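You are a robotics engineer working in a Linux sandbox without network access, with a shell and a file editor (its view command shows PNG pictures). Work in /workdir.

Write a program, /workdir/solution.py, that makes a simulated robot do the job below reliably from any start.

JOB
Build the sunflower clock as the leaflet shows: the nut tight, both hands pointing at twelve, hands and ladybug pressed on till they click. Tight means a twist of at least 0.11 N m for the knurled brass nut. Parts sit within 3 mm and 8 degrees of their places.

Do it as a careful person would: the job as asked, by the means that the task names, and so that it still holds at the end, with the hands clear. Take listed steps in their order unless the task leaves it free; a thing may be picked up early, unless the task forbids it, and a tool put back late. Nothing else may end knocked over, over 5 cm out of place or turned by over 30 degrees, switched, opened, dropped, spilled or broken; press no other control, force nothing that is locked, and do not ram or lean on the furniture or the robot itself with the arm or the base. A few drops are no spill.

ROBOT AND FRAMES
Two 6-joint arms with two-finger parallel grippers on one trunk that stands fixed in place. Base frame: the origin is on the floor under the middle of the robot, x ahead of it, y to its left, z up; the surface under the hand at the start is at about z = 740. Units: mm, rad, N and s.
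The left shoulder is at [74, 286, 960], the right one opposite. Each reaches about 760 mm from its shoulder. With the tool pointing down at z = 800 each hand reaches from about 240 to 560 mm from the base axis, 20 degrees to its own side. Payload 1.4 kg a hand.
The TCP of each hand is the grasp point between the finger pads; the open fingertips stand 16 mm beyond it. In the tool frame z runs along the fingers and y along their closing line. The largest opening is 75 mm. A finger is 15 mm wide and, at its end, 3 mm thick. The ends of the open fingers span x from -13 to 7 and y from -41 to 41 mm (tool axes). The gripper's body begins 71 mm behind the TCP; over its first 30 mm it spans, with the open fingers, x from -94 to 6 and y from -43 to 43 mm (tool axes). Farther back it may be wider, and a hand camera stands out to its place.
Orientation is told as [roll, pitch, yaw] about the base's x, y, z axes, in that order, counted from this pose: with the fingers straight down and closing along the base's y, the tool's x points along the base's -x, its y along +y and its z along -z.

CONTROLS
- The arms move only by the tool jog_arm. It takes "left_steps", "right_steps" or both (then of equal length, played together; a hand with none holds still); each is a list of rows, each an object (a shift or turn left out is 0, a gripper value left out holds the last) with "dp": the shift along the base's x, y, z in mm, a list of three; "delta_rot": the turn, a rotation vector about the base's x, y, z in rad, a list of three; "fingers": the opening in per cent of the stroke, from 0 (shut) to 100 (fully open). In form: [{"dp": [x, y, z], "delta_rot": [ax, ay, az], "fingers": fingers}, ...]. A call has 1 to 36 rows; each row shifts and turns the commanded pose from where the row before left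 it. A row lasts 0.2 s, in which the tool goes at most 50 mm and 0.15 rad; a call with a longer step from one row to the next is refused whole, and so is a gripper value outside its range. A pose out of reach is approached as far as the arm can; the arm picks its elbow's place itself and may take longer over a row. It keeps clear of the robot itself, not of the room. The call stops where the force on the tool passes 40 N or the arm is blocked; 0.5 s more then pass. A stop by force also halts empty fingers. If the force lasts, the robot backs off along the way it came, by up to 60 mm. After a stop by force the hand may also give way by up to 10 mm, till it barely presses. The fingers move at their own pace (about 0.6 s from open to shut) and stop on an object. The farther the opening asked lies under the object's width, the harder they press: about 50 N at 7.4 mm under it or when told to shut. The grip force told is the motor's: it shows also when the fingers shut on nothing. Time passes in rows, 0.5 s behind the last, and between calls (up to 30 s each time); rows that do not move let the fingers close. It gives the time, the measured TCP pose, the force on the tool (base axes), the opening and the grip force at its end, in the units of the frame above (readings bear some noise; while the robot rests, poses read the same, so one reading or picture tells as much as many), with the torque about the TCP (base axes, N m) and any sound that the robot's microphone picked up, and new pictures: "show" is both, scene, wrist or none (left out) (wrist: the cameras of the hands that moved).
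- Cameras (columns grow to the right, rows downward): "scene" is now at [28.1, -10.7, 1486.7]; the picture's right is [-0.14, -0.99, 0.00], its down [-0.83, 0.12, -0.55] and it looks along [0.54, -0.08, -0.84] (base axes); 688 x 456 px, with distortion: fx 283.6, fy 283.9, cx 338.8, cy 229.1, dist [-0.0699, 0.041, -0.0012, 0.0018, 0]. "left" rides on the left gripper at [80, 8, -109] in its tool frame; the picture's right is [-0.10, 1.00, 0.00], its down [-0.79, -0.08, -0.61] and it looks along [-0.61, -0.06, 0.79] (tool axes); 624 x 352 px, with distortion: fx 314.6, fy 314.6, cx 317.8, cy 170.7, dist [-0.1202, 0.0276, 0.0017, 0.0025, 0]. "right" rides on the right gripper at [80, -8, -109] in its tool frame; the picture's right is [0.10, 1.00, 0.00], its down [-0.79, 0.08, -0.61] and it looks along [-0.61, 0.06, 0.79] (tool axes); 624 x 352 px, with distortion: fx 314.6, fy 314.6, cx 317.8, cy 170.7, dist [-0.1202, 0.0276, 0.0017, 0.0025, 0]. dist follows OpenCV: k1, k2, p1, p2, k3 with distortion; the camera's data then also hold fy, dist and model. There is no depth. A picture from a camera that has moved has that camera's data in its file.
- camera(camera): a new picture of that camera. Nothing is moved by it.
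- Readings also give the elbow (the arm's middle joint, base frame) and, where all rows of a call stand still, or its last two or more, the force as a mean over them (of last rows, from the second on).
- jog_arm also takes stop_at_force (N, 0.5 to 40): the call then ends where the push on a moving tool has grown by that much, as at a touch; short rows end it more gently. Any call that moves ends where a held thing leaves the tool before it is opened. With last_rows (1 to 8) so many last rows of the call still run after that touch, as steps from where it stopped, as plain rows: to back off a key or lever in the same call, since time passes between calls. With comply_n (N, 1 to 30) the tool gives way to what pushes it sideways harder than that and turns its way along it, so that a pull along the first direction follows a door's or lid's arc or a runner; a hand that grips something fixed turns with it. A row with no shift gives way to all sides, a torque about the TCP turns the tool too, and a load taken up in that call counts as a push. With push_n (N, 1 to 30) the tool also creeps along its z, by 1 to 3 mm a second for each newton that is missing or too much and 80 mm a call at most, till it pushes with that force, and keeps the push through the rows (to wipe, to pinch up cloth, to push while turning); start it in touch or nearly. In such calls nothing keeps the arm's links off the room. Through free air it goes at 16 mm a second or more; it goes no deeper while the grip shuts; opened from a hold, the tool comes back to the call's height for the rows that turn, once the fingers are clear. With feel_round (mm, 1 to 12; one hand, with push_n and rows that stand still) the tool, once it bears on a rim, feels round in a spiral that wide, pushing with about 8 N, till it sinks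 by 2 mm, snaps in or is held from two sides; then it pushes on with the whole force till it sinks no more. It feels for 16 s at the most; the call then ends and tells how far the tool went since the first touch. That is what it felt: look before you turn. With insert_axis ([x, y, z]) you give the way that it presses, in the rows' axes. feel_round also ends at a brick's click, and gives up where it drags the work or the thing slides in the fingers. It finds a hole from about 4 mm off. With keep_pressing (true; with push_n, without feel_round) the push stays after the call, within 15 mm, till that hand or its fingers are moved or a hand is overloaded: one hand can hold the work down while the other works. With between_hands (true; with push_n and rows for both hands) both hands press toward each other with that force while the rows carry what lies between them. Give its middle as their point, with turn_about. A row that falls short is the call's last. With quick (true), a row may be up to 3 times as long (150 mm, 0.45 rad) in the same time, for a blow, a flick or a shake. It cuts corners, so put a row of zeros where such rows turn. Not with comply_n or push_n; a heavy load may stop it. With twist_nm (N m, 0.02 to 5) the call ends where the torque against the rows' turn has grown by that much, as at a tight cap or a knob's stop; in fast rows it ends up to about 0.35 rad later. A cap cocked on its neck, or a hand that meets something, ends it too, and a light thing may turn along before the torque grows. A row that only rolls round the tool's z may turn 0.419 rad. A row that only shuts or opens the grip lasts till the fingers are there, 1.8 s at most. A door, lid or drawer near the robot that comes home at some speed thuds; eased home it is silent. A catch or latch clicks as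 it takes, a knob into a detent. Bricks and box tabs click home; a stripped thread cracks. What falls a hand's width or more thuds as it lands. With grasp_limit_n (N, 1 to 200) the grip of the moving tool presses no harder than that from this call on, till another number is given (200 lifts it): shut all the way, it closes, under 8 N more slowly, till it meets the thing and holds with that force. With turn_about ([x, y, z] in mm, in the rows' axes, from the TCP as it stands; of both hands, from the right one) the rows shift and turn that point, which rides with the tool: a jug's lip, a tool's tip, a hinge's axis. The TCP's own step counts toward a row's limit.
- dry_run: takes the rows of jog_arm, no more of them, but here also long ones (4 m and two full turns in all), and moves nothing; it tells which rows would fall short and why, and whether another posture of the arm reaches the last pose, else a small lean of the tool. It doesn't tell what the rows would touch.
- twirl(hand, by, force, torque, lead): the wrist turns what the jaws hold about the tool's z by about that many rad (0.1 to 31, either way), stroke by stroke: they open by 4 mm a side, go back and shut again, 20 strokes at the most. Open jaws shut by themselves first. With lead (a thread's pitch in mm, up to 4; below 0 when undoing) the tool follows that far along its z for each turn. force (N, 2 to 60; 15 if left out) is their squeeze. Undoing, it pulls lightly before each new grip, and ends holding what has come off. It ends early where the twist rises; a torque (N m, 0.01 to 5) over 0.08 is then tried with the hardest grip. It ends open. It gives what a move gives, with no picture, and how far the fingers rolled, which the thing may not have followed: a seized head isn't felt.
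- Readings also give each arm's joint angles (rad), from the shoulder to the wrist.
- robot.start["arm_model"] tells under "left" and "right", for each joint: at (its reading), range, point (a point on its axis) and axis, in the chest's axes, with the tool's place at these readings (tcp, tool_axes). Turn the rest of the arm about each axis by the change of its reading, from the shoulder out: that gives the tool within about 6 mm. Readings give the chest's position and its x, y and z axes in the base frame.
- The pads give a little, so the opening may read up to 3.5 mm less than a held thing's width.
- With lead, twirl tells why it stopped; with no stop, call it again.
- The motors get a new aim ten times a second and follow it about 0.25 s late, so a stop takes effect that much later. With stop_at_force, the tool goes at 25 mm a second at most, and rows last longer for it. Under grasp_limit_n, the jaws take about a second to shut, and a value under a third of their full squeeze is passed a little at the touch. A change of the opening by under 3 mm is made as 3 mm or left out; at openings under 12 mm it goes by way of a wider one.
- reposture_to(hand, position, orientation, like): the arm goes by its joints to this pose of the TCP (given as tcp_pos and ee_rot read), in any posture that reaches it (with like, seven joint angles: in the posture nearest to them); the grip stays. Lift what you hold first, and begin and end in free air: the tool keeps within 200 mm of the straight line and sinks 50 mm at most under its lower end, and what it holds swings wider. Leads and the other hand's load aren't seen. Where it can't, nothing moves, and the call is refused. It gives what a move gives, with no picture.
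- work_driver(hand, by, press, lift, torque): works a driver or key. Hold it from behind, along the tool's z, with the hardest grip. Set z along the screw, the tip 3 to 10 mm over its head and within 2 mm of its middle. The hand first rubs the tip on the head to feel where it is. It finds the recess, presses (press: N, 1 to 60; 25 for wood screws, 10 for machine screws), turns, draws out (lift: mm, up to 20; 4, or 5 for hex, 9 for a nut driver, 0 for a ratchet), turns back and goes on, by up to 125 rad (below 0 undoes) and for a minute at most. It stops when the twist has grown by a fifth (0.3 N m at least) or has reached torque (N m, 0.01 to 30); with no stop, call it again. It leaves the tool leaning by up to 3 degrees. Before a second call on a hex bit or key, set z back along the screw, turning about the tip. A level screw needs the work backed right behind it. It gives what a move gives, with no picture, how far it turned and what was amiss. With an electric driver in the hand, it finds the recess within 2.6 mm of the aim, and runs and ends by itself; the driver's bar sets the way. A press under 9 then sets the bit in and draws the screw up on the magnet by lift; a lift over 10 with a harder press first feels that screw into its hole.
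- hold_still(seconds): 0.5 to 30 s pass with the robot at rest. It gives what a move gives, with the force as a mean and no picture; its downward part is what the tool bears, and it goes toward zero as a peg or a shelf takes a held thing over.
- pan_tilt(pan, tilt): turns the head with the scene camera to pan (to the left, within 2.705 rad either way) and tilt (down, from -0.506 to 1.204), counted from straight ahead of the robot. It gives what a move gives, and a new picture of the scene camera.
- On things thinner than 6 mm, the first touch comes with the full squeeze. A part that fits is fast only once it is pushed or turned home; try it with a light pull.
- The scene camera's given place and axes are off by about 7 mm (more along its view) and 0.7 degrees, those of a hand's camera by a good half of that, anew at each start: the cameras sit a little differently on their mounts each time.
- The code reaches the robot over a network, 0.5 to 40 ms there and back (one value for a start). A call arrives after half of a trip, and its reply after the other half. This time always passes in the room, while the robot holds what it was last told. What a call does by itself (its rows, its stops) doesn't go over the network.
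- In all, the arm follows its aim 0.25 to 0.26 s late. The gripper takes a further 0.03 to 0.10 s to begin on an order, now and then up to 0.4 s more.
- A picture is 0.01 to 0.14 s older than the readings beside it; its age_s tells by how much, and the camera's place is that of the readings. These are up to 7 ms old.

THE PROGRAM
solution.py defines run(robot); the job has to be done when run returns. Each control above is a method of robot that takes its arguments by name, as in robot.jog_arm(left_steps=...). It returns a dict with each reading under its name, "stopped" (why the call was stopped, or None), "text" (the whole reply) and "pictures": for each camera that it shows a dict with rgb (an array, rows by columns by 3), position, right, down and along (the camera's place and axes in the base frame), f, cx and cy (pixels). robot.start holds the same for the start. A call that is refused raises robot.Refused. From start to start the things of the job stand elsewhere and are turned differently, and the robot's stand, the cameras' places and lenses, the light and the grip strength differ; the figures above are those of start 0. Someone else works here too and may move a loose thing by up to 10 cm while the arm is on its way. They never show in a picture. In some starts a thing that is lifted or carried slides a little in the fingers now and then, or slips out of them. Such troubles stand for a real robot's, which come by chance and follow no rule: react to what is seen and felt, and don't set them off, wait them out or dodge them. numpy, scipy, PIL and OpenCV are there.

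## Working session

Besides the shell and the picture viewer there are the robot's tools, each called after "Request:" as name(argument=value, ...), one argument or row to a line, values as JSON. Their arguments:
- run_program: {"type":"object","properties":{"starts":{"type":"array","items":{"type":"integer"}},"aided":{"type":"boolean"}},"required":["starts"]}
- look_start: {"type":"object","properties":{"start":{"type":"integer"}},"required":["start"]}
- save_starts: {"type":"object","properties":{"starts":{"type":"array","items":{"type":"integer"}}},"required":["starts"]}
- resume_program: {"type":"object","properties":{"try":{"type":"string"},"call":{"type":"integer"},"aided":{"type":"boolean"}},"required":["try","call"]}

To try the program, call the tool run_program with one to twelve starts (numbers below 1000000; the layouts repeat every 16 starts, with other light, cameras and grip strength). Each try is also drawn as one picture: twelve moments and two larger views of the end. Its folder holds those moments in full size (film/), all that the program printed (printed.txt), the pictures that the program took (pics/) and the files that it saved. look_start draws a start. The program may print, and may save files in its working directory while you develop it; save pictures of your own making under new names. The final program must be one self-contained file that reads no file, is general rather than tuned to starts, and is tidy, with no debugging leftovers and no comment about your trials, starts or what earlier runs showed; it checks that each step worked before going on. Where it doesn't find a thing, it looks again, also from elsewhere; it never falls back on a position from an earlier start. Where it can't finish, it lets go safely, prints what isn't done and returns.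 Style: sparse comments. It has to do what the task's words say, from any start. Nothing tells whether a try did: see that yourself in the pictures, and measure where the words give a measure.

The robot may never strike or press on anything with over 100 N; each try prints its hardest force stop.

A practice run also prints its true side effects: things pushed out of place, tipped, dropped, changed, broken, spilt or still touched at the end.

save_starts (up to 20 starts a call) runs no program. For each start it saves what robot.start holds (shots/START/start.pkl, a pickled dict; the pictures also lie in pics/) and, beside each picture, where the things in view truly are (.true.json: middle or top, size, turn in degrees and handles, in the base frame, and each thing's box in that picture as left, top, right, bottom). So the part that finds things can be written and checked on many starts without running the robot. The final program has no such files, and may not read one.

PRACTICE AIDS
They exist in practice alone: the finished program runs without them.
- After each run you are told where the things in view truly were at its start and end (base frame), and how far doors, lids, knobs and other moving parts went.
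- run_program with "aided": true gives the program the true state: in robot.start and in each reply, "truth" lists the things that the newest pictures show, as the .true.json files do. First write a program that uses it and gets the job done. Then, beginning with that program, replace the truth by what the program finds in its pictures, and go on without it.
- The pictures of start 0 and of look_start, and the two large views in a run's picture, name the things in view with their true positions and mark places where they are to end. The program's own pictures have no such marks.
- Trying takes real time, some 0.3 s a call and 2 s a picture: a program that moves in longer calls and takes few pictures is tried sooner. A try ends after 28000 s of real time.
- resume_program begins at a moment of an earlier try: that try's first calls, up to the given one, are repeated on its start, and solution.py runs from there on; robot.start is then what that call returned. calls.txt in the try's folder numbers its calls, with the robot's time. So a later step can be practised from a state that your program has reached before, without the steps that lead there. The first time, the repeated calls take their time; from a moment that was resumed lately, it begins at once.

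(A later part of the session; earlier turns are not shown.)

```bash
cd /workdir && cat src/70_hands.py src/80_job.py
```

```text
# ---------------------------------------------------------------- handling parts

class Hands(Planner):
    """The part in hand is held, and H is its pose in the tool's frame."""

    def opening(self, arm, U, width, things):
        """The widest opening that keeps the fingers well clear at the pose U."""
        rooms = {w: min(4, gap(apply(U, arm.points(w)), things)) for w in np.minimum(75, width + np.array([16, 12, 8]))}
        return float(max(rooms, key=rooms.get))

    def close_in(self, arm, U):
        for _ in range(2):
            arm.line(U, step=10)
            miss = (arm.T - U)[:3, 3]
            if abs(miss[2]) < 1.5 and norm(miss) < 3:
                return
        if norm(miss) > 4.5:
            raise Trouble("the fingers don't get down to their place")

    def take(self, thing, way):
        """Grips the thing; gives False if it lies otherwise than planned."""
        arm, pitch, yaw = way
        G, width, planned = hold(thing.kind, pitch, yaw), HOLDS[thing.kind][yaw][2], thing.T
        self.travel(arm, stand_off(planned @ G), min(75, width + 16), show=True)
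        if not self.rescan(arm.view(), thing):
            raise Trouble("the %s isn't where it was" % thing.kind)
        moved = untwist(inv(planned @ G) @ thing.T @ G)
        if norm(moved[:3]) > 22 or norm(moved[3:]) > 0.3 or not self.takes(thing, thing.T, [way]):
            return False
        opening = self.opening(arm, thing.T @ G, width, self.obstacles(thing))
        arm.line(stand_off(thing.T @ G, 22), opening=opening, show=True)
        found = self.pin_down(arm.view(), thing, thing.T)
        if not found.good(0.35, 12):
            raise Trouble("the %s isn't under the fingers" % thing.kind)
        thing.T = found.T
        self.close_in(arm, thing.T @ G)
        H = inv(arm.T) @ thing.T
        log("   miss", untwist(G @ H) * DEG)  #D
        H[1, 3] -= (H @ G)[1, 3]
        arm.grip(0, show=True)
        if abs(arm.width - width + 1) > 3.5:
            raise Trouble("the fingers missed the %s" % thing.kind)
        found = self.pin_down(arm.view(), thing, arm.T @ H, reaches=(6, 4, 3, 2, 2), sigma=[2, 2, 0.3, 0.015, 0.015, 0.08])
        self.held, self.H, self.way = thing, inv(arm.T) @ found.T if found.good(0.35, 12) else H, way
        thing.racked = False
        self.loose.remove(thing)
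        return True

    def let_go(self, arm, lift=40):
        """Opens, rises and looks."""
        width = HOLDS[self.held.kind][self.way[2]][2] if self.held else arm.width
        near = [(s, T) for s, T in self.obstacles() if gap(apply(arm.T, arm.points(width + 3)), [(s, T)]) > 0.5]
        self.held = None
        arm.grip(self.opening(arm, arm.T, width, near))
        arm.line(raised(arm.T, lift), show=True)

    def put_down(self, arm, T):
        thing = self.held
        self.travel(arm, raised(T, 22) @ inv(self.H), show=True)
        self.check_grip(arm, arm.view())
        path = arm.straight(arm.T, T @ inv(self.H), 8)
        self.touch(arm, path + path[-1:], 1.5)
        thing.T = levelled(arm.T @ self.H, T[2, 3])
        self.let_go(arm)
        self.loose.append(thing)
        found = self.pin_down(arm.view(), thing, thing.T)
        if not found.good(0.4, 12):
            raise Trouble("the %s isn't where it was put down" % thing.kind)
        thing.T = found.T

    def touch(self, arm, path, push, **options):
        """Follows a path that may end in contact, with a push at its end."""
        why = arm.follow(path, free=False, push=np.r_[np.zeros(len(path)), push / 2, push][2:], **options)
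        if why:
            raise Trouble("the %s arm was stopped: %s" % (arm.side, why))

    def check_grip(self, arm, view):
        """Takes note if the part has slid in the fingers."""
        if arm.width < HOLDS[self.held.kind][self.way[2]][2] / 2:
            raise Trouble("the %s has slipped out" % self.held.kind)
        T, P = arm.T @ self.H, self.held.shape.points
        P = P[view.within(view.project(apply(T, P)))]
        found = self.pin_down(view, self.held, T, reaches=(5, 3, 2, 2), sigma=[1.5, 1.5, 1, 0.03, 0.03, 0.06])
        if not found.good(0.55, 15):
            wide = self.pin_down(view, self.held, T, reaches=(16, 12, 8, 5, 3, 2, 2), sigma=[5, 2, 4, 0.15, 0.15, 0.15])
            found = wide if wide.share > found.share + 0.15 else found
        shift = np.linalg.norm(view.project(apply(found.T, P)) - view.project(apply(T, P)), axis=1).mean()
        if found.good(0.5, 15) and shift > 1.5:
            log("   SLID %.1f px" % shift)  #D
            self.H = inv(arm.T) @ found.T

    def regard(self, arm, far=False, others=()):
        """Brings the clock and the part in hand up to date with the newest picture."""
        view = arm.view()
        mine = [(self.held.shape, arm.T @ self.H)] if self.held else others
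        clock = self.clock_in(view, [4, 4, 3, 0.015, 0.015, 0.02 + 0.03 * far], (16, 12) * far + (8, 5, 3, 2, 2), mine)
        if clock is None:
            raise Trouble("the clock isn't where it was")
        self.clock = clock
        if self.held:
            self.check_grip(arm, view)
        return view

    def off(self, arm, seat):
        """The held part's pose as seen from the seat."""
        return inv(self.clock @ seat) @ arm.T @ self.H

    def hover(self, arm, seat, h):
        arm.line(raised(self.clock @ seat, h) @ inv(self.H), show=True)
        self.regard(arm)
        log("  hover", untwist(self.off(arm, seat)) * DEG)  #D

    def approach(self, arm, seat):
        """Brings the held part over its seat; gives the height above the seat of the first ledge to aim for."""
        kind = self.held.kind
        top, first = LEDGES[kind][0] - seat[2, 3], TIGHTEST.get(kind, LEDGES[kind][0]) - seat[2, 3]
        for _ in range(3):
            self.travel(arm, raised(self.clock @ seat, top + 22) @ inv(self.H), show=True)
            self.regard(arm, far=True)
            log("  over", untwist(self.off(arm, seat)) * DEG)  #D
            if norm(self.off(arm, seat)[:2, 3]) < 12:
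                break
        if arm.slack(self.clock @ seat @ inv(self.H)) <= 0 or lean(self.H @ hold(kind, *self.way[1:])) > 0.35:
            raise Trouble("the %s can't be brought to its seat as it is held" % kind)
        self.hover(arm, seat, top + 5)
        if first < top:
            self.hover(arm, seat, first + 4.5)
        return first

    def sink(self, arm, seat, level, push=0.0):
        """Lowers the part straight toward a height above its seat; gives the height that it gets to."""
        path = arm.straight(arm.T, raised(arm.T, min(-0.5, level - self.off(arm, seat)[2, 3])), 5)
        self.touch(arm, path + path[-1:] * bool(push), push)
        return self.off(arm, seat)[2, 3]

    def descend(self, arm, seat, aim, ledges, floor):
        """Lowers the part gently past the ledges; gives the one that it comes to stand on and where, or None."""
        within = 0.45 if self.held.kind in SNAPS else 0.7
        turn = arm.aim_at(self.H, self.clock @ seat @ flat(*aim, ledges[0]), within)
        self.touch(arm, [arm.joints + np.eye(6)[1] * (turn + 0.004)], 0)
        log("  aimed", untwist(self.off(arm, seat)) * DEG)  #D
        for ledge in ledges:
            height = self.sink(arm, seat, ledge - 3.5)
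            stood = self.off(arm, seat)[:3, 3]
            if height > ledge - 2.5 and self.sink(arm, seat, ledge - 1, 3.0) > ledge - 3.3:
                return ledge, stood
        height = self.sink(arm, seat, floor, 2.5)
        ledge = min(ledges + [floor + (self.held.kind in SNAPS)], key=lambda z: abs(z - height))
        return (ledge if ledge in ledges else None), stood

    def insert(self, arm, seat, floor=0.0):
        """Lowers the held part into its seat; where it comes to stand on a ledge, tries again close by."""
        kind = self.held.kind
        first, ledges = self.approach(arm, seat), [z - seat[2, 3] for z in LEDGES[kind]]
        spots = np.array(list(itertools.product(np.arange(-3, 3.1, 0.25), repeat=2)))
        close = np.linalg.norm(spots[:, None] - spots, axis=2) < 0.75
        sight = unit(inv(self.clock @ seat)[:2, :3] @ (arm.T @ arm.mount)[:3, 2])
        chance = np.exp(-0.5 * (spots @ sight) ** 2 - (spots @ [-sight[1], sight[0]]) ** 2)
        for _ in range(20):
            arm.heard = ""
            ledge, stood = self.descend(arm, seat, spots[(close @ chance).argmax()], [z for z in ledges if z <= first], floor)
            log("  landed", ledge, stood, untwist(self.off(arm, seat)) * DEG, arm.reply[arm.side + "_contact_force"], arm.heard)  #D
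            if kind == "dial" and ledge in (None, ledges[-1]):
                if self.turn_in(arm, seat):
                    return
            elif ledge is None and (kind not in SNAPS or self.press_home(arm)):
                return
            elif ledge is not None:
                first = min(ledges, key=lambda z: abs(z - stood[2]))
                T = arm.T @ self.H
                ray = (T - arm.T @ arm.mount)[:3, 3]
                self.H = inv(arm.T) @ pose(ray * np.clip(0.5 * (first - stood[2]), -2, 2) / ray[2]) @ T
            chance *= np.where(np.linalg.norm(spots - stood[:2], axis=1) < 0.75, 0.25, 1)
            arm.bear(arm.T, 0, rows=1)
            self.hover(arm, seat, first + 5)
        raise Trouble("the %s doesn't go into its seat" % kind)

    def turn_in(self, arm, seat):
        """Turns the dial to and fro till its pin drops in."""
        for swing in (0, 0.05, 0.11, 0.2):
            turns = np.r_[np.arange(0, swing, 0.015), np.arange(swing, -swing, -0.015), np.arange(-swing, 0, 0.03), 0]
            path = [arm.chain.ik(self.clock @ seat @ flat(0, 0, 0, a) @ inv(self.H)) for a in turns]
            if swing:
                arm.follow(path, free=False, push=2.0, show=True)
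                self.regard(arm)
                log("  turned", untwist(self.off(arm, seat)) * DEG)  #D
            if self.off(arm, seat)[2, 3] < 2.5:
                return True
        return False

    def press_home(self, arm):
        """Presses till the part clicks."""
        T = arm.T
        for force in (12, 17, 23, 30):
            if not arm.heard:
                arm.bear(T, force)
                log("  press", force, arm.reply[arm.side + "_contact_force"], arm.heard, (arm.T - T)[:3, 3])  #D
        clicked = bool(arm.heard)
        arm.bear(raised(T, -1.0 * clicked), 0)
        return clicked

    def seated(self, arm, kind, seat):
        """The part's pose on the clock if the newest picture shows it in its seat, else None."""
        view = self.regard(arm, others=[(SHAPES[kind], self.clock @ seat)])
        others = [(s, self.clock @ T) for s, T in self.built]
        sigma = [1, 1, 0.7, 0.02, 0.06, 0.06] if kind not in SNAPS else [1, 1, 0.3, 0.02, 0.02, 0.1]
        found = refine(view, [(SHAPES[kind], HERE)], self.clock @ seat, sigma, others, (6, 4, 3, 2, 2))
        E = inv(self.clock @ seat) @ found.T
        log("  seated %.2f %d" % (found.share, found.count), untwist(E) * DEG)  #D
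        if found.good(0.2 if kind == "movement" else 0.4, 12) and norm(E[:2, 3]) < 2.8 and abs(E[2, 3]) < 3:
            return seat @ E
        return None

    def install(self, arm, seat):
        kind = self.held.kind
        self.insert(arm, seat)
        if kind not in SNAPS:
            self.sink(arm, seat, 0, 4.0)
            arm.bear(arm.T, 0, rows=1)
        self.let_go(arm)
        T = self.seated(arm, kind, seat)
        if T is None:
            arm.line(raised(arm.T, 45), show=True)
            T = self.seated(arm, kind, seat)
        if T is None:
            raise Trouble("the %s isn't in its seat" % kind)
        self.built.append((SHAPES[kind], seat if kind in ("movement", "dial") else T))
        self.open[kind] = [s for s in self.open[kind] if s is not seat]

    def draw(self, thing, arm, G, shift):
        """Draws a thing over the table with a fingertip."""
        planned = thing.T
        self.travel(arm, stand_off(planned @ G), 6, show=True)
        if not self.rescan(arm.view(), thing):
            raise Trouble("the %s isn't where it was" % thing.kind)
        moved = thing.middle - apply(planned, thing.shape.middle)
        if norm(moved) < 20:
            U = pose(moved) @ planned @ G
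            arm.line(raised(U, 10))
            self.touch(arm, arm.straight(arm.T, U, 4) + [arm.chain.ik(U)] * 2, 4.0)
            arm.follow(arm.straight(U, pose(shift) @ U, 8), free=False, push=4.0)
            log("  drawn", (arm.T - U)[:3, 3], shift, arm.reply[arm.side + "_contact_force"])  #D
            thing.T = pose((arm.T - U)[:3, 3] * [1, 1, 0]) @ thing.T
            arm.bear(arm.T, 0, rows=1)
            arm.line(raised(arm.T, 12))
            arm.line(stand_off(arm.T, 55), show=True)
            if not self.rescan(arm.view(), thing):
                raise Trouble("the %s isn't where it was drawn to" % thing.kind)

    def slide(self, way, goal):
        """Slides the clock over the table by its movement."""
        arm, pitch, yaw = way
        G, planned = SEATS["movement"][0] @ hold("movement", pitch, yaw), self.clock
        self.travel(arm, stand_off(planned @ G), 68, show=True)
        self.regard(arm, far=True)
        if norm((self.clock - planned)[:2, 3]) > 15:
            return
        arm.line(stand_off(self.clock @ G, 22), show=True)
        self.regard(arm)
        self.close_in(arm, self.clock @ G)
        arm.grip(0)
        start, H = levelled(self.clock, self.clock[2, 3]), inv(arm.T) @ self.clock
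        n = math.ceil(max(norm((goal - start)[:2, 3]) / 8, abs(wrap(heading(goal) - heading(start))) / 0.06))
        arm.follow([arm.chain.ik(T @ inv(H)) for T in between(start, levelled(goal, start[2, 3]), n)], free=False, push=1.5)
        arm.bear(arm.T, 0, rows=1)
        self.clock = levelled(arm.T @ H, start[2, 3])
        self.let_go(arm)
        self.regard(arm, far=True)

    def twist_on(self, arm):
        """The moment with which the nut resists a clockwise turn, friction included."""
        axis = arm.T[:3, 2]
        return float(np.array(arm.reply[arm.side + "_moment"]) @ axis / axis[2])

    def screw(self, arm, pitch):
        """Runs the nut down its thread stroke by stroke, and tightens it."""
        seat, G = SEATS["nut"][0], hold("nut", pitch, 0)
        low, high = self.stroke(arm, pitch, self.clock)
        idle, tried, run = [], 0, 0.0

        def at(yaw, h=0.0):
            return flat(*(self.clock @ seat)[:3, 3], yaw) @ raised(G, h)

        def path(a, b, step, h=0.0):
            return [arm.chain.ik(at(yaw, h)) for yaw in np.linspace(a, b, max(1, math.ceil(abs(b - a) / step)) + 1)[1:]]

        def now():
            return (low + high) / 2 + wrap(heading(arm.T @ inv(G)) - (low + high) / 2)

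        while run < 110:
            arm.glide(arm.straight(arm.T, at(now(), 10), 10) + path(now(), high, 0.14, 10) + [arm.chain.ik(at(high, 9))], opening=42, show=True)
            self.regard(arm)
            self.close_in(arm, at(high))
            arm.grip(0)
            if abs(arm.width - 24.7) > 3.5:
                raise Trouble("the fingers missed the nut")
            while now() - low > 0.25:
                start = now()
                if not tried:
                    why = arm.follow(path(start, low, 0.14), free=False, push=4.0, twist_nm=0.12)
                    run += start - now()
                    log("  stroke %.1f %.2f" % (run, self.twist_on(arm)), why, (inv(at(now())) @ arm.T)[:3, 3])  #D
                    if not why:
                        idle.append(self.twist_on(arm))
                        break
                    tried = 5
                    continue
                arm.follow(path(start, start - 0.15, 0.04) * 1 + [arm.chain.ik(at(start - 0.15))] * 2, free=False, push=8.0)
                extra = self.twist_on(arm) - (np.median(idle) if idle else 0.08)
                run += start - now()
                log("  slow %.2f %.2f" % (run, extra), arm.heard)  #D
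                tried = 5 if extra > 0.09 else tried - 1
                if extra > 0.2:
                    arm.bear(at(now()), 0, rows=2)
                    return self.let_go(arm)
            arm.bear(at(now()), 0, rows=1)
            arm.grip(42)
        raise Trouble("the nut doesn't get tight")


# ---------------------------------------------------------------- the job

class Job(Hands):
    def __init__(self, robot):
        super().__init__(robot)
        self.threaded, self.slides, self.way = False, 0, None

    def ready(self, arm):
        """Whether the arm was calibrated already; it is afterwards."""
        return arm.calibrated or bool(self.calibrate(arm))

    def hard_to_reach(self, kind, seat):
        """Whether the clock should come nearer; once the dial is on, it can't be taken any more."""
        if kind == "dial":
            seats = [(k, s) for k in self.open for s in self.open[k]]
            return any(max(self.puts(k, s, self.clock, []).values(), default=-9) < -0.2 for k, s in seats)
        movable = not self.open["movement"] and self.open["dial"]
        return movable and max(self.puts(kind, seat, self.clock, self.obstacles()).values(), default=-9) < -0.5

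    def advance(self, kind):
        """One move toward having a part of this kind in its seat."""
        if kind == "nut" and self.threaded:
            puts = self.puts(kind, None, self.clock, [])
            arm, pitch, _ = max(puts, key=lambda way: puts[way] + 0.2 * (not way[0].parked))
            if self.ready(arm):
                low, high = self.stroke(arm, pitch, self.clock)
                self.travel(arm, flat(*apply(self.clock, (0, 0, 85)), (low + high) / 2) @ hold(kind, pitch, 0), 42)
                self.screw(arm, pitch)
                self.built.append((NUT_TOP, self.open[kind].pop()))
            return
        thing, seat, way, T = self.plan(kind)
        log("PLAN", kind, thing.T[:2, 3], way and (way[0].side, way[1], round(way[2], 2)), "seat", seat[:2, 3], "via", None if T is None else T[:2, 3])  #D
        if self.slides < 3 and self.hard_to_reach(kind, seat) and (better := self.better_place()):
            log("SLIDE", untwist(inv(self.clock) @ better[1]) * DEG)  #D
            if self.ready(better[0][0]):
                self.slides += 1
                self.slide(*better)
            return
        ease = self.takes(thing, thing.T, [way])[way] if way else -5
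        if ease < -0.35 and thing.pulls < 3:
            score, arm, G, shift = self.pull(thing)
            if score > ease + 0.1:
                log("DRAW", arm.side, shift)  #D
                if self.ready(arm):
                    thing.pulls += 1
                    self.draw(thing, arm, G, shift)
                return
        if way is None:
            raise Trouble("the %s can't be brought to its seat" % kind)
        arm = way[0]
        if self.ready(arm) and self.take(thing, way):
            if T is not None:
                self.put_down(arm, T)
            elif kind == "nut":
                low, high = self.stroke(arm, way[1], self.clock)
                yaw = np.clip(arm.bearing(self.clock[:3, 3]), low + 0.2, high - 0.2) - way[2]
                self.insert(arm, seat @ flat(0, 0, 0, yaw - heading(self.clock)), THREAD_START - seat[2, 3])
                self.threaded = True
                self.let_go(arm, 20)
            else:
                self.install(arm, seat)

    def recover(self):
        raise Trouble("no recovery")

    def work(self):
        if self.ground is None:
            self.survey()
            self.calibrate(min(self.arms, key=lambda arm: norm(self.clock[:3, 3] - arm.chain.base) + 100 * (arm.side == "left")))
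        for kind in SEATS:
            moves = troubles = 0
            while self.open[kind]:
                snapshot(self)  #D
                moves += 1
                if moves > 8 + 5 * len(SEATS[kind]):
                    raise Trouble("the %s doesn't get done" % kind)
                try:
                    self.advance(kind)
                except Trouble as trouble:
                    troubles += 1
                    log("TROUBLE", trouble)  #D
                    if troubles > 4 + len(SEATS[kind]):
                        raise
                    self.recover()
        for arm in self.arms:
            self.park(arm)


def run(robot):
    job = Job(robot)
    try:
        job.work()
    except Trouble as trouble:
        print("Not done: %s (%s)." % (", ".join(kind for kind in SEATS if job.open[kind]), trouble))
```

```bash
cd /workdir && ls dev runs && cat dev/h.py dev/sh.py dev/z.py dev/off.py dev/t18.py
```

```text
dev:
__pycache__
back.pkl
cal4.pkl
calls.pkl
crop.py
dialT.pkl
e1.py
e2.py
e3.py
h.py
hand.pkl
j.py
j2.py
j3.py
j4.py
j5.py
lib0.py
mont.py
off.py
rec.py
resume.txt
sh.py
sheet.py
sweep.pkl
t1.py
t10.py
t11.py
t12.py
t13.py
t14.py
t15.py
t16.py
t17.py
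t18.py
t19.py
t2.py
t3.py
t4.py
t5.py
t6.py
t7.py
t8.py
t9.py
v.py
x.py
z.py

runs:
002_start1
003_start5
004_start4
005_start4
006_start4
007_start4
008_start4
009_start4
010_start4
011_start4
012_start4
013_start4
014_start4
015_start4
016_start4
017_start4
018_start16
018_start17
018_start18
018_start19
019_start20
020_start20
021_start10
021_start4
022_start4
023_start4
024_start4
025_start4
026_start4
027_start4
028_start4


import sys,time,pickle,os;sys.path.insert(0,'/workdir/dev');import rec
np.set_printoptions(precision=1,suppress=True,linewidth=200)
DEG=np.array([1,1,1,57.3,57.3,57.3]);REC=None
def log(*a):
    if REC is not None: print('[%d]'%REC.n,*a,file=REC.txt,flush=True)
    elif os.environ.get('V'): print(*a)
def truth(reply):
    out=[]
    for t in reply.get('truth',[]):
        n=t['name'];c=t['centre'];y=math.radians(t['yaw'])
        k=[k for k in ('back','movement','orange petal','yellow petal','leaf','dial') if k in n][0]
        if k=='back': T=flat(c[0],c[1],740,y+math.pi/2)@flat(48.5,0,0)
        elif k in('movement','dial'): T=flat(c[0],c[1],740+24*(k=='dial'),y+math.pi/2)
        else: T=flat(c[0],c[1],740,y)@flat(-24 if k=='leaf' else -21.5,0,0)
        out.append((k,T))
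    return out
NAMED={**SHAPES,'nuttop':NUT_TOP,'stand':STAND,'leaflet':LEAFLET}
class Pk(pickle.Pickler):
    def persistent_id(s,o):
        if isinstance(o,Shape): return ('shape',[k for k,v in NAMED.items() if v is o][0])
        if isinstance(o,rec.Rec): return ('robot',)
        if isinstance(o,type) and o.__name__ in('Job','Hands','Planner','Arm','Chain','Thing'): return ('class',o.__name__)
        if isinstance(o,dict) and 'pictures' in o: return ('reply',)
class Un(pickle.Unpickler):
    def persistent_load(s,p): return NAMED[p[1]] if p[0]=='shape' else REC if p[0]=='robot' else globals()[p[1]] if p[0]=='class' else None
def snapshot(job):
    if REC is None: return
    import io;b=io.BytesIO();Pk(b).dump(job);REC.note('job',b.getvalue())
def restore(folder,n):
    import io;return Un(io.BytesIO([o for k,t,name,kw,o in rec.load(folder) if name=='note' and k==n][-1])).load()
if 'run' in globals():
  _run=run
  def run(robot):
    global REC
    REC=rec.Rec(robot);REC.txt=open('log.txt','w');t0=time.time()
    try:
        if os.path.exists('/workdir/dev/resume.txt') and robot.start['t']>0:
            folder,n=open('/workdir/dev/resume.txt').read().split();job=restore(folder,int(n));REC.n=int(n)
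            for a in job.arms:
                a.reply=robot.start
                if not hasattr(a,'aim'): a.aim,a.centre,a.doubt=a.chain.fk(a.q+a.lead),np.zeros(6),1.0
            job.work()
        else: _run(REC)
    finally: print('real %.0f s, %d calls'%(time.time()-t0,REC.n))
# sh.py run first last [step] [cols] [scale]: tile the pictures of calls
import sys,glob;sys.path.insert(0,'/workdir/dev');import rec,cv2,numpy as np
d=glob.glob('/workdir/runs/%03d_*'%int(sys.argv[1]))[0];L=rec.load(d)
spec=sys.argv[2];cols=int(sys.argv[3]) if len(sys.argv)>3 else 3;sc=float(sys.argv[4]) if len(sys.argv)>4 else 1
want=set()
for s in spec.split(','):
    a=list(map(int,s.split(':')));want|=set(range(a[0],a[1]+1,*a[2:])) if len(a)>1 else {a[0]}
ims=[]
for n,tag,name,kw,o in L:
    if name=='note' or n not in want: continue
    for k,p in rec.unpack(o)['pictures'].items():
        im=p['rgb'][:,:,::-1].copy()
        if k!='scene': im=cv2.rotate(im,1)
        if len(sys.argv)>5 and k!='scene': im=im[int(sys.argv[5]):,130:494]
        im=cv2.resize(im,None,fx=sc,fy=sc,interpolation=cv2.INTER_CUBIC if sc>1 else cv2.INTER_AREA)
        cv2.putText(im,'%d %s %s'%(n,k[0],tag),(4,16),0,.55,(0,255,255),2);ims.append(im)
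h=max(i.shape[0] for i in ims);w=max(i.shape[1] for i in ims)
ims=[cv2.copyMakeBorder(i,0,h-i.shape[0],0,w-i.shape[1],0) for i in ims]
while len(ims)%cols: ims.append(np.zeros_like(ims[0]))
cv2.imwrite('/workdir/view/s.png',np.vstack([np.hstack(ims[k:k+cols]) for k in range(0,len(ims),cols)]))
# z.py run scale gain call:x,y,r ... (x,y in the rotated picture)
import sys,glob;sys.path.insert(0,'/workdir/dev');import rec,cv2,numpy as np
d=glob.glob('/workdir/runs/%03d_*'%int(sys.argv[1]))[0];L={n:o for n,t,name,kw,o in rec.load(d) if name!='note'};sc=float(sys.argv[2]);g=float(sys.argv[3]);ims=[]
for s in sys.argv[4:]:
    n,r=s.split(':');x,y,r=map(int,r.split(','));k,p=list(rec.unpack(L[int(n)])['pictures'].items())[0]
    im=p['rgb'][:,:,::-1];im=im if k=='scene' else cv2.rotate(im,1);im=cv2.copyMakeBorder(im,r,r,r,r,0)[y:y+2*r,x:x+2*r]
    im=(255*(im/255.)**g).astype(np.uint8);im=cv2.resize(im,None,fx=sc,fy=sc,interpolation=cv2.INTER_CUBIC);cv2.putText(im,n,(4,16),0,.55,(0,255,255),2);ims.append(im)
cols=max(1,1600//ims[0].shape[1])
while len(ims)%cols and len(ims)>cols: ims.append(np.zeros_like(ims[0]))
cv2.imwrite('/workdir/view/s.png',np.vstack([np.hstack(ims[k:k+cols]) for k in range(0,len(ims),cols)]))
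import glob,pickle,json,sys,os
for f in sorted(glob.glob('/workdir/src/[0-9]*.py'))+['/workdir/dev/h.py']: exec(compile(open(f).read(),f,'exec'))
exec('def draw'+open('/workdir/dev/v.py').read().split('def draw')[1].split('def bundle')[0])
exec(open('/workdir/dev/off.py').read())
for k in map(int,sys.argv[1:]):
    st=pickle.load(open('shots/%d/start.pkl'%k,'rb'))
    class R: start=st
    J=Job(R);th=truth({'truth':(lambda j:j if isinstance(j,list) else j['things'])(json.load(open('shots/%d/pics/000_scene.true.json'%k)))})
    J.clock=[T for n,T in th if n=='back'][0];J.loose=[Thing(n,T) for n,T in th if n!='back'];v=View(st['pictures']['scene'])
    J.loose+=[Thing('ladybug',T) for T in spot(v,[(SHAPES['ladybug'],HERE)],TABLE,BENCH,least=.7)]
    J.loose+=[Thing(n,HERE,True) for n in ON_RACK];J.set_rack((spot(v,[(SHAPES['rack'],HERE)]+[(SHAPES[n],U) for n,U in ON_RACK.items()],TABLE,(190,600,-740,-300))+[flat(340,-560,740)])[0])
    J.ground=np.vstack([apply(T,s.corners)[:,:2] for s,T in J.obstacles()]);line=['%d r=%.0f h=%.0f:'%(k,norm((J.clock[:3,3]-J.arms[0].chain.base)[:2]),heading(J.clock)*57.3)];t0=time.time()
    J.fixtures={STAND:levelled(t.T,740) for t in J.loose if t.kind=='dial'}
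    for a in J.arms: a.calibrated=True
    rad=lambda t:min(norm((t.middle-a.chain.base)[:2]) for a in J.arms)
    def use(way,up):
        for a in J.arms: a.parked=a is not way[0]
        line.append((way[0].side[0].upper() if up else way[0].side[0])+('%.0f'%(-10*way[1]) if way[1] else ''))
    def take(t,way): J.held=t;J.way=way;J.loose.remove(t);t.racked=False;return True
    def put_down(arm,T): use(J.way,0);J.held.T=T;J.loose.append(J.held)
    def install(arm,seat,*a):
        use(J.way,1);kind=J.held.kind
        if kind!='nut': J.built.append((J.held.shape,seat));J.open[kind]=[s for s in J.open[kind] if s is not seat]
    def draw(t,arm,G,shift): line.append('DRAG(%.0f,%.0f)'%(rad(t),norm(shift)));t.T=pose(shift)@t.T
    def slide(way,goal): line.append('SLIDE(%.0f,%.0f,%.0f)'%(*(goal-J.clock)[:2,3],wrap(heading(goal)-heading(J.clock))*57.3));J.clock=goal
    J.take,J.put_down,J.install,J.insert,J.draw,J.slide=take,put_down,install,install,draw,slide;J.let_go=J.travel=lambda *a:0
    J.screw=lambda arm,p:line.append('screw(%s %.2f %.1f)'%(arm.side[0],p,np.ptp(J.stroke(arm,p,J.clock))))
    for kind in SEATS:
        line.append('|')
        for it in range(40):
            if not J.open[kind]: break
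            try: J.advance(kind)
            except Trouble as e: line.append('-' if 'to be seen' in str(e) else 'FAIL');J.open[kind]=[];break
    print(' '.join(line),'%.0fs'%(time.time()-t0),flush=True)
```

```bash
cd /workdir && cat runs/028_start4/log.txt | cut -c1-170; cat runs/028_start4/printed.txt; ls runs/028_start4
```

```text
[321] PLAN dial [ 513.2 -376.4] ('right', 0.0, 1.05) seat [0. 0.] via None
[322]    dial lead 0.24
[322]    dial 1.00 144 [  7.2 -10.7   0.2  -0.5   0.2  -0.7]
[323]    dial lead 0.29
[323]    dial 1.00 132 [-0.6 -0.2 -0.3 -0.1  0.1  0.4]
[324]    miss [ 1.1  0.4  1.  -0.3 -0.4  0.1]
[325]    dial lead 0.30
[325]    dial 0.94 119 [-0.   0.4 -0.1  0.5  0.3 -1. ]
[326]    clock 0.80 69 [-0.6 -4.   0.1 -0.1 -0.3  0.1]
[326]    dial lead 0.32
[326]    dial 0.93 119 [-0.  -0.  -0.1  0.1 -0.   0.7]
[326]    SLID 1.5 px
[326]   over [ 0.6  9.6 60.7  0.5  0.5  1.1]
[327]    clock 0.67 89 [ 0.1  0.9 -0.3 -0.   0.7  0.4]
[327]    dial lead 0.32
[327]    dial 0.92 118 [ 0.1  0.  -0.   0.   0.  -0.6]
[327]   hover [-2.1 -2.2 42.  -0.4 -0.3 -0.2]
[328]    clock 0.66 89 [-0.5 -0.4 -0.4 -0.5  0.5  0. ]
[328]    dial lead 0.32
[328]    dial 0.91 117 [ 0.1  0.1  0.  -0.1  0.  -0.7]
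[328]   hover [ 1.8 -1.  32.1  0.7 -1.3 -0.3]
[330]   aimed [ 0.4 -0.3 21.   0.6 -0.4 -0.3]
[333]   landed None [ 0.5 -0.2  3.1] [ 0.2 -0.3  1.8  0.6 -0.5 -0.3] [0.1, 1.3, 5.5] 
[337]    clock 0.70 222 [ 1.6  1.3  0.2  1.2 -0.6 -0.2]
[337]   seated 0.85 113 [-0.1 -0.9  1.5 -0.2 -0.3 -0.4]
[337] PLAN nut [ 274.9 -346.7] ('right', 0.0, 1.05) seat [0. 0.] via None
[338]    rack [np.float64(0.94), np.float64(0.33)] [ 5.  -5.9 -0.7 -0.3 -0.9  5.9]
[338]    nut 0.85 84 [-0.1 -0.4  0.   0.   0.  -0.7]
[339]    nut 0.77 73 [-0.5 -0.6 -0.   0.   0.   0.3]
[340]    miss [-0.6  0.5  0.3  0.3 -0.1  0.5]
[341]    nut 0.48 36 [ 0.4  0.8  0.   0.1 -0.  -0.6]
[342]    clock 0.73 273 [ 0.1 -1.7  0.6 -0.4 -0.5 -0.1]
[342]    nut 0.45 34 [ 0.2  0.1 -0.  -0.1  0.   0.1]
[342]    nut 0.40 29 [  1.6   0.4   0.1 -11.3   6.1   0.6]
[342]   over [ 0.3  4.8 46.1  0.7  0.3  0.4]
[343]    clock 0.72 251 [-0.1  1.   0.5 -0.  -0.2  0. ]
[343]    nut 0.51 38 [ 0.3  0.1  0.1 -0.1 -0.1  0.1]
[343]    nut 0.59 39 [  0.7   1.6  -0.6 -14.9   5.6   0.2]
[343]   hover [ 0.9 -0.1 29.7 -0.   0.2  0.3]
[344]    clock 0.73 244 [-0.5  0.1 -0.4  0.   0.  -0. ]
[344]    nut 0.36 27 [ 0.4  0.   0.2  0.1 -0.1  0. ]
[344]    nut 0.52 34 [  0.7   1.5  -0.5 -14.7   6.1   1. ]
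[344]    SLID 5.8 px
[344]   hover [  1.9   1.5  19.4 -14.7   6.1   1.1]
[347]   aimed [  1.    0.4  17.2 -15.1   6.4   1.2]
[349]   landed None [ 1.6  1.3 15.1] [  0.7   1.5   5.4 -14.9   6.6   1.2] [-0.1, 0.7, 4.5] 
[353]    clock 0.69 303 [ 1.5 -0.1 -0.5  0.2  0.8  0.2]
[356]   stroke 4.2 0.03 None [ 1.7 -3.1  1.3]
[359]    clock 0.71 313 [ 0.6  0.1  0.   0.1 -0.1 -0.1]
[363]   stroke 8.4 0.05 None [ 4.7 -3.3  2. ]
[366]    clock 0.70 304 [-0.1 -0.5  0.2 -0.1  0.   0.2]
[370]   stroke 12.6 0.02 None [ 3.1 -2.4  1.2]
[373]    clock 0.67 297 [ 0.1 -0.3 -0.5 -0.1  0.   0. ]
[376]   stroke 16.8 0.04 None [ 4.5 -3.2  0.5]
[379]    clock 0.66 291 [-0.3 -0.1  0.2 -0.1  0.  -0.1]
[382]   stroke 20.9 -0.02 None [ 5.1 -3.2  1.1]
[385]    clock 0.65 277 [ 0.4  0.2  0.   0.1 -0.  -0. ]
[388]   stroke 25.1 0.05 None [ 5.4 -3.6  0.6]
[391]    clock 0.66 282 [ 0.  -0.6  0.1 -0.   0.   0.1]
[394]   stroke 28.5 -0.03 stopped in row 27 (right hand): the torque grew by the amount asked; the commanded pose is now the measured one [ 6.7 -1.4  2.3]
[395]   slow 28.61 0.05 
[396]   slow 28.73 0.06 
[397]   slow 28.86 0.04 
[398]   slow 28.99 0.08 
[399]   slow 29.11 0.04 
[402]    clock 0.66 278 [-0.5  0.4 -0.7  0.3 -0.  -0.6]
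[405]   stroke 33.3 0.02 None [ 4.3 -3.   0.3]
[408]    clock 0.65 273 [-0.4 -0.1 -0.4  0.2  0.  -0.3]
[411]   stroke 34.9 -0.02 stopped in row 14 (right hand): the torque grew by the amount asked; the commanded pose is now the measured one [-0.4  1.8 -0.1]
[412]   slow 35.04 0.01 
[413]   slow 35.18 0.07 
[414]   slow 35.32 -0.02 
[415]   slow 35.45 0.04 
[416]   slow 35.58 0.04 
[417]   stroke 37.5 0.08 None [ 2.5 -3.3  1.7]
[420]    clock 0.69 289 [ 0.5 -0.6  1.2 -0.2  0.1  0.3]
[424]   stroke 38.0 -0.06 stopped in row 7 (right hand): the torque grew by the amount asked; the commanded pose is now the measured one [ 3.2 -1.   1.2]
[425]   slow 38.08 0.21 
[428] PLAN hour hand [ 313.1 -351.4] ('right', 0.0, 0) seat [0. 0.] via None
[429]    rack [np.float64(0.82), np.float64(0.39)] [-1.4  0.4  1.5 -0.2  0.3 -0.1]
[429]    hour hand 0.88 90 [ 0.  -0.   0.   0.  -0.1  0. ]
[430]    hour hand 0.91 83 [-1.6  0.6 -0.   0.1  0.1 -0. ]
[431]    miss [ 0.2 -0.3  1.1  0.4 -0.3  0.1]
[432]    hour hand 0.71 48 [ 0.6 -0.4 -0.  -0.   0.5 -0.2]
[433]    clock 0.77 351 [-0.6  0.5 -1.5 -0.  -1.   1.4]
[433]    hour hand 0.79 52 [-0.2  0.1  0.1 -0.  -0.2 -0.2]
[433]   over [ 2.6  0.1 40.6  0.6  0.9 -1.1]
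[434]    clock 0.71 290 [-0.1  0.7  1.  -0.3 -0.3 -0.2]
[434]    hour hand 0.72 45 [-0.1  0.   0.  -0.3 -0.2 -0.1]
[434]   hover [ 1.5 -1.4 19.8  0.6  0.4 -0.1]
[437]   aimed [ 1.3  0.6 19.   1.2  0.7 -0.1]
[439]   landed 15.999999999999993 [ 1.3  0.6 18.8] [ 1.5  0.7 18.6  1.2  0.7 -0.1] [1.8, 1.0, 4.9] 
[441]    clock 0.71 285 [ 0.   0.   0.3 -0.  -0.1  0. ]
[441]    hour hand 0.70 42 [-0.2  0.   0.3 -0.2 -0.6 -0. ]
[441]   hover [-1.4 -0.3 17.3 -0.   0.5  0.3]
[447]   aimed [ 4.5  2.4 17.6  0.1 -0.3 -0.1]
[449]   landed 15.999999999999993 [ 4.6  2.5 17.2] [ 4.5  2.3 17.2  0.1 -0.3 -0. ] [1.5, 0.8, 6.1] 
[451]    clock 0.73 295 [-0.5 -0.   0.4  0.   0.4 -0.1]
[451]    hour hand 0.73 44 [-0.3  0.1  0.3 -0.2 -0.8 -0.1]
[451]   hover [ 0.9  0.6 18.7 -0.  -0.3  0. ]
[452]   aimed [ 0.1  0.1 16.3 -0.2 -0.1  0. ]
[457]   landed None [-1.1 -0.6  6.2] [-0.9 -0.6  1.1 -0.6  0.5 -0. ] [0.5, -1.1, 4.3] 
[458]   press 12 [-3.5, -2.4, 10.0]  [ 0.3 -0.2 -1.6]
[459]   press 17 [-2.4, -1.1, 13.9] snap [ 0.1 -0.6 -2.7]
[462]    clock 0.72 306 [-1.2 -0.6 -0.2 -0.1  0.2  0. ]
[462]   seated 0.85 78 [ 0.3  0.1  0.1 -0.1 -0.4  0.3]
[462] PLAN minute hand [ 355.2 -345.7] ('right', 0.0, 0) seat [0. 0.] via None
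[463]    rack [np.float64(0.85), np.float64(0.48)] [ 0.2  1.9  0.8  0.   0.1 -0. ]
[463]    minute hand 0.96 123 [-0.1  0.  -0.   0.   0.1  0. ]
[464]    minute hand 0.99 110 [-1.1  0.2 -0.1  0.1  0.2 -0.1]
[465]    miss [ 0.9  1.2  1.3  0.4  0.3 -0.1]
[466]    minute hand 0.86 71 [ 0.5 -0.2  0.   0.1 -0.   1.5]
[467]    clock 0.71 334 [ 1.1 -0.7 -0.6 -0.1 -0.1 -0.3]
[467]    minute hand 0.82 68 [ 0.1  0.   0.2 -0.  -1.  -0.1]
[467]   over [ 1.   1.7 31.1  0.7  0.   0.1]
[468]    clock 0.72 304 [-0.  -0.  -0.2  0.  -0.   0. ]
[468]    minute hand 0.80 66 [ 0.2 -0.   0.   0.1 -0.4  0.1]
[468]   hover [ 0.5  0.6 13.6  0.4  0.1  0.1]
[470]   aimed [ 1.3  0.9 10.   0.3  0.2  0.3]
[472]   landed 6.799999999999997 [1.1 1.5 9.6] [1.1 1.5 9.1 0.8 0.2 0.3] [-0.8, -0.2, 5.4] 
[474]    clock 0.72 288 [-0.3  0.9  0.7  0.1 -0.1  0.1]
[474]    minute hand 0.86 70 [-0.  -0.   0.2  0.1 -0.5  0. ]
[474]   hover [ 0.6 -1.7  8.4  0.2  0.3 -0.1]
[480]   aimed [-0.1  0.4  6.9  0.5  1.1 -0. ]
[483]   landed None [-0.1  0.4  6.5] [-0.4  0.4  1.6  0.5  1.1 -0.2] [-0.2, 0.6, 5.4] 
[484]   press 12 [-0.4, 0.7, 11.6]  [ 0.4 -0.5 -1.1]
[485]   press 17 [-1.8, -1.0, 13.2] snap [ 0.1 -0.8 -2.4]
[488]    clock 0.72 335 [ 0.   0.3 -0.2  0.1  0.2  0.3]
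[488]   seated 0.91 106 [ 0.5  0.3  0.1 -0.2 -0.4 -0.3]
[488] PLAN ladybug [ 545.5 -101.4] ('right', -0.35, 2.59) seat [-172.    0.] via None
[489]    ladybug 0.73 20 [-6.   2.2  0.   0.  -0.   1. ]
[490]    ladybug 0.60 14 [ 0.1 -0.5  0.  -0.  -0.  -1.1]
[491]    miss [ 0.1  0.1 -0.7 -0.2 -0.2 -0.1]
[492]    ladybug 0.38 4 [ 0.1 -0.  -0.   0.   0.  -0. ]
[493]    clock 0.62 112 [-1.1  7.2 -1.8  0.6  0.2  0.7]
[493]    ladybug 0.53 23 [ 0.1 -0.1 -0.2 -0.2  0.1  0.1]
[493]    ladybug 0.72 31 [-0.8  0.1 -0.6 -1.7  4.7 -7.7]
[493]    SLID 3.5 px
[493]   over [ 1.4 -0.3 29.6 -2.2  5.1 -8.5]
[494]    clock 0.53 95 [0.4 1.  0.1 0.2 0.1 0.3]
[494]    ladybug 0.59 25 [-0.4  0.2 -0.1 -0.1 -0.2 -0.3]
[494]   hover [ 0.9  3.4 12.1 -0.3  0.2 -0.3]
[498]   aimed [ 1.1  0.8  7.6 -2.   1.   0. ]
[500]   landed None [ 1.2 -0.6  1.9] [ 1.2 -0.4  1.5 -2.5  1.6 -0. ] [-1.1, -0.2, 8.1] 
[501]   press 12 [-1.6, 0.0, 11.9]  [-0.1 -0.6 -0.4]
[502]   press 17 [1.1, -0.3, 13.7] snap [-0.2 -0.7 -1.1]
[505]    clock 0.68 102 [-0.5 -0.7 -0.4 -0.1 -0.2 -0.2]
[505]   seated 0.55 31 [ 0.7  0.2 -0.1 -0.   0.1 -1. ]
real 1138 s, 506 calls
calls.txt
film
film.png
log.pkl
log.txt
pics
printed.txt
solution.py
```

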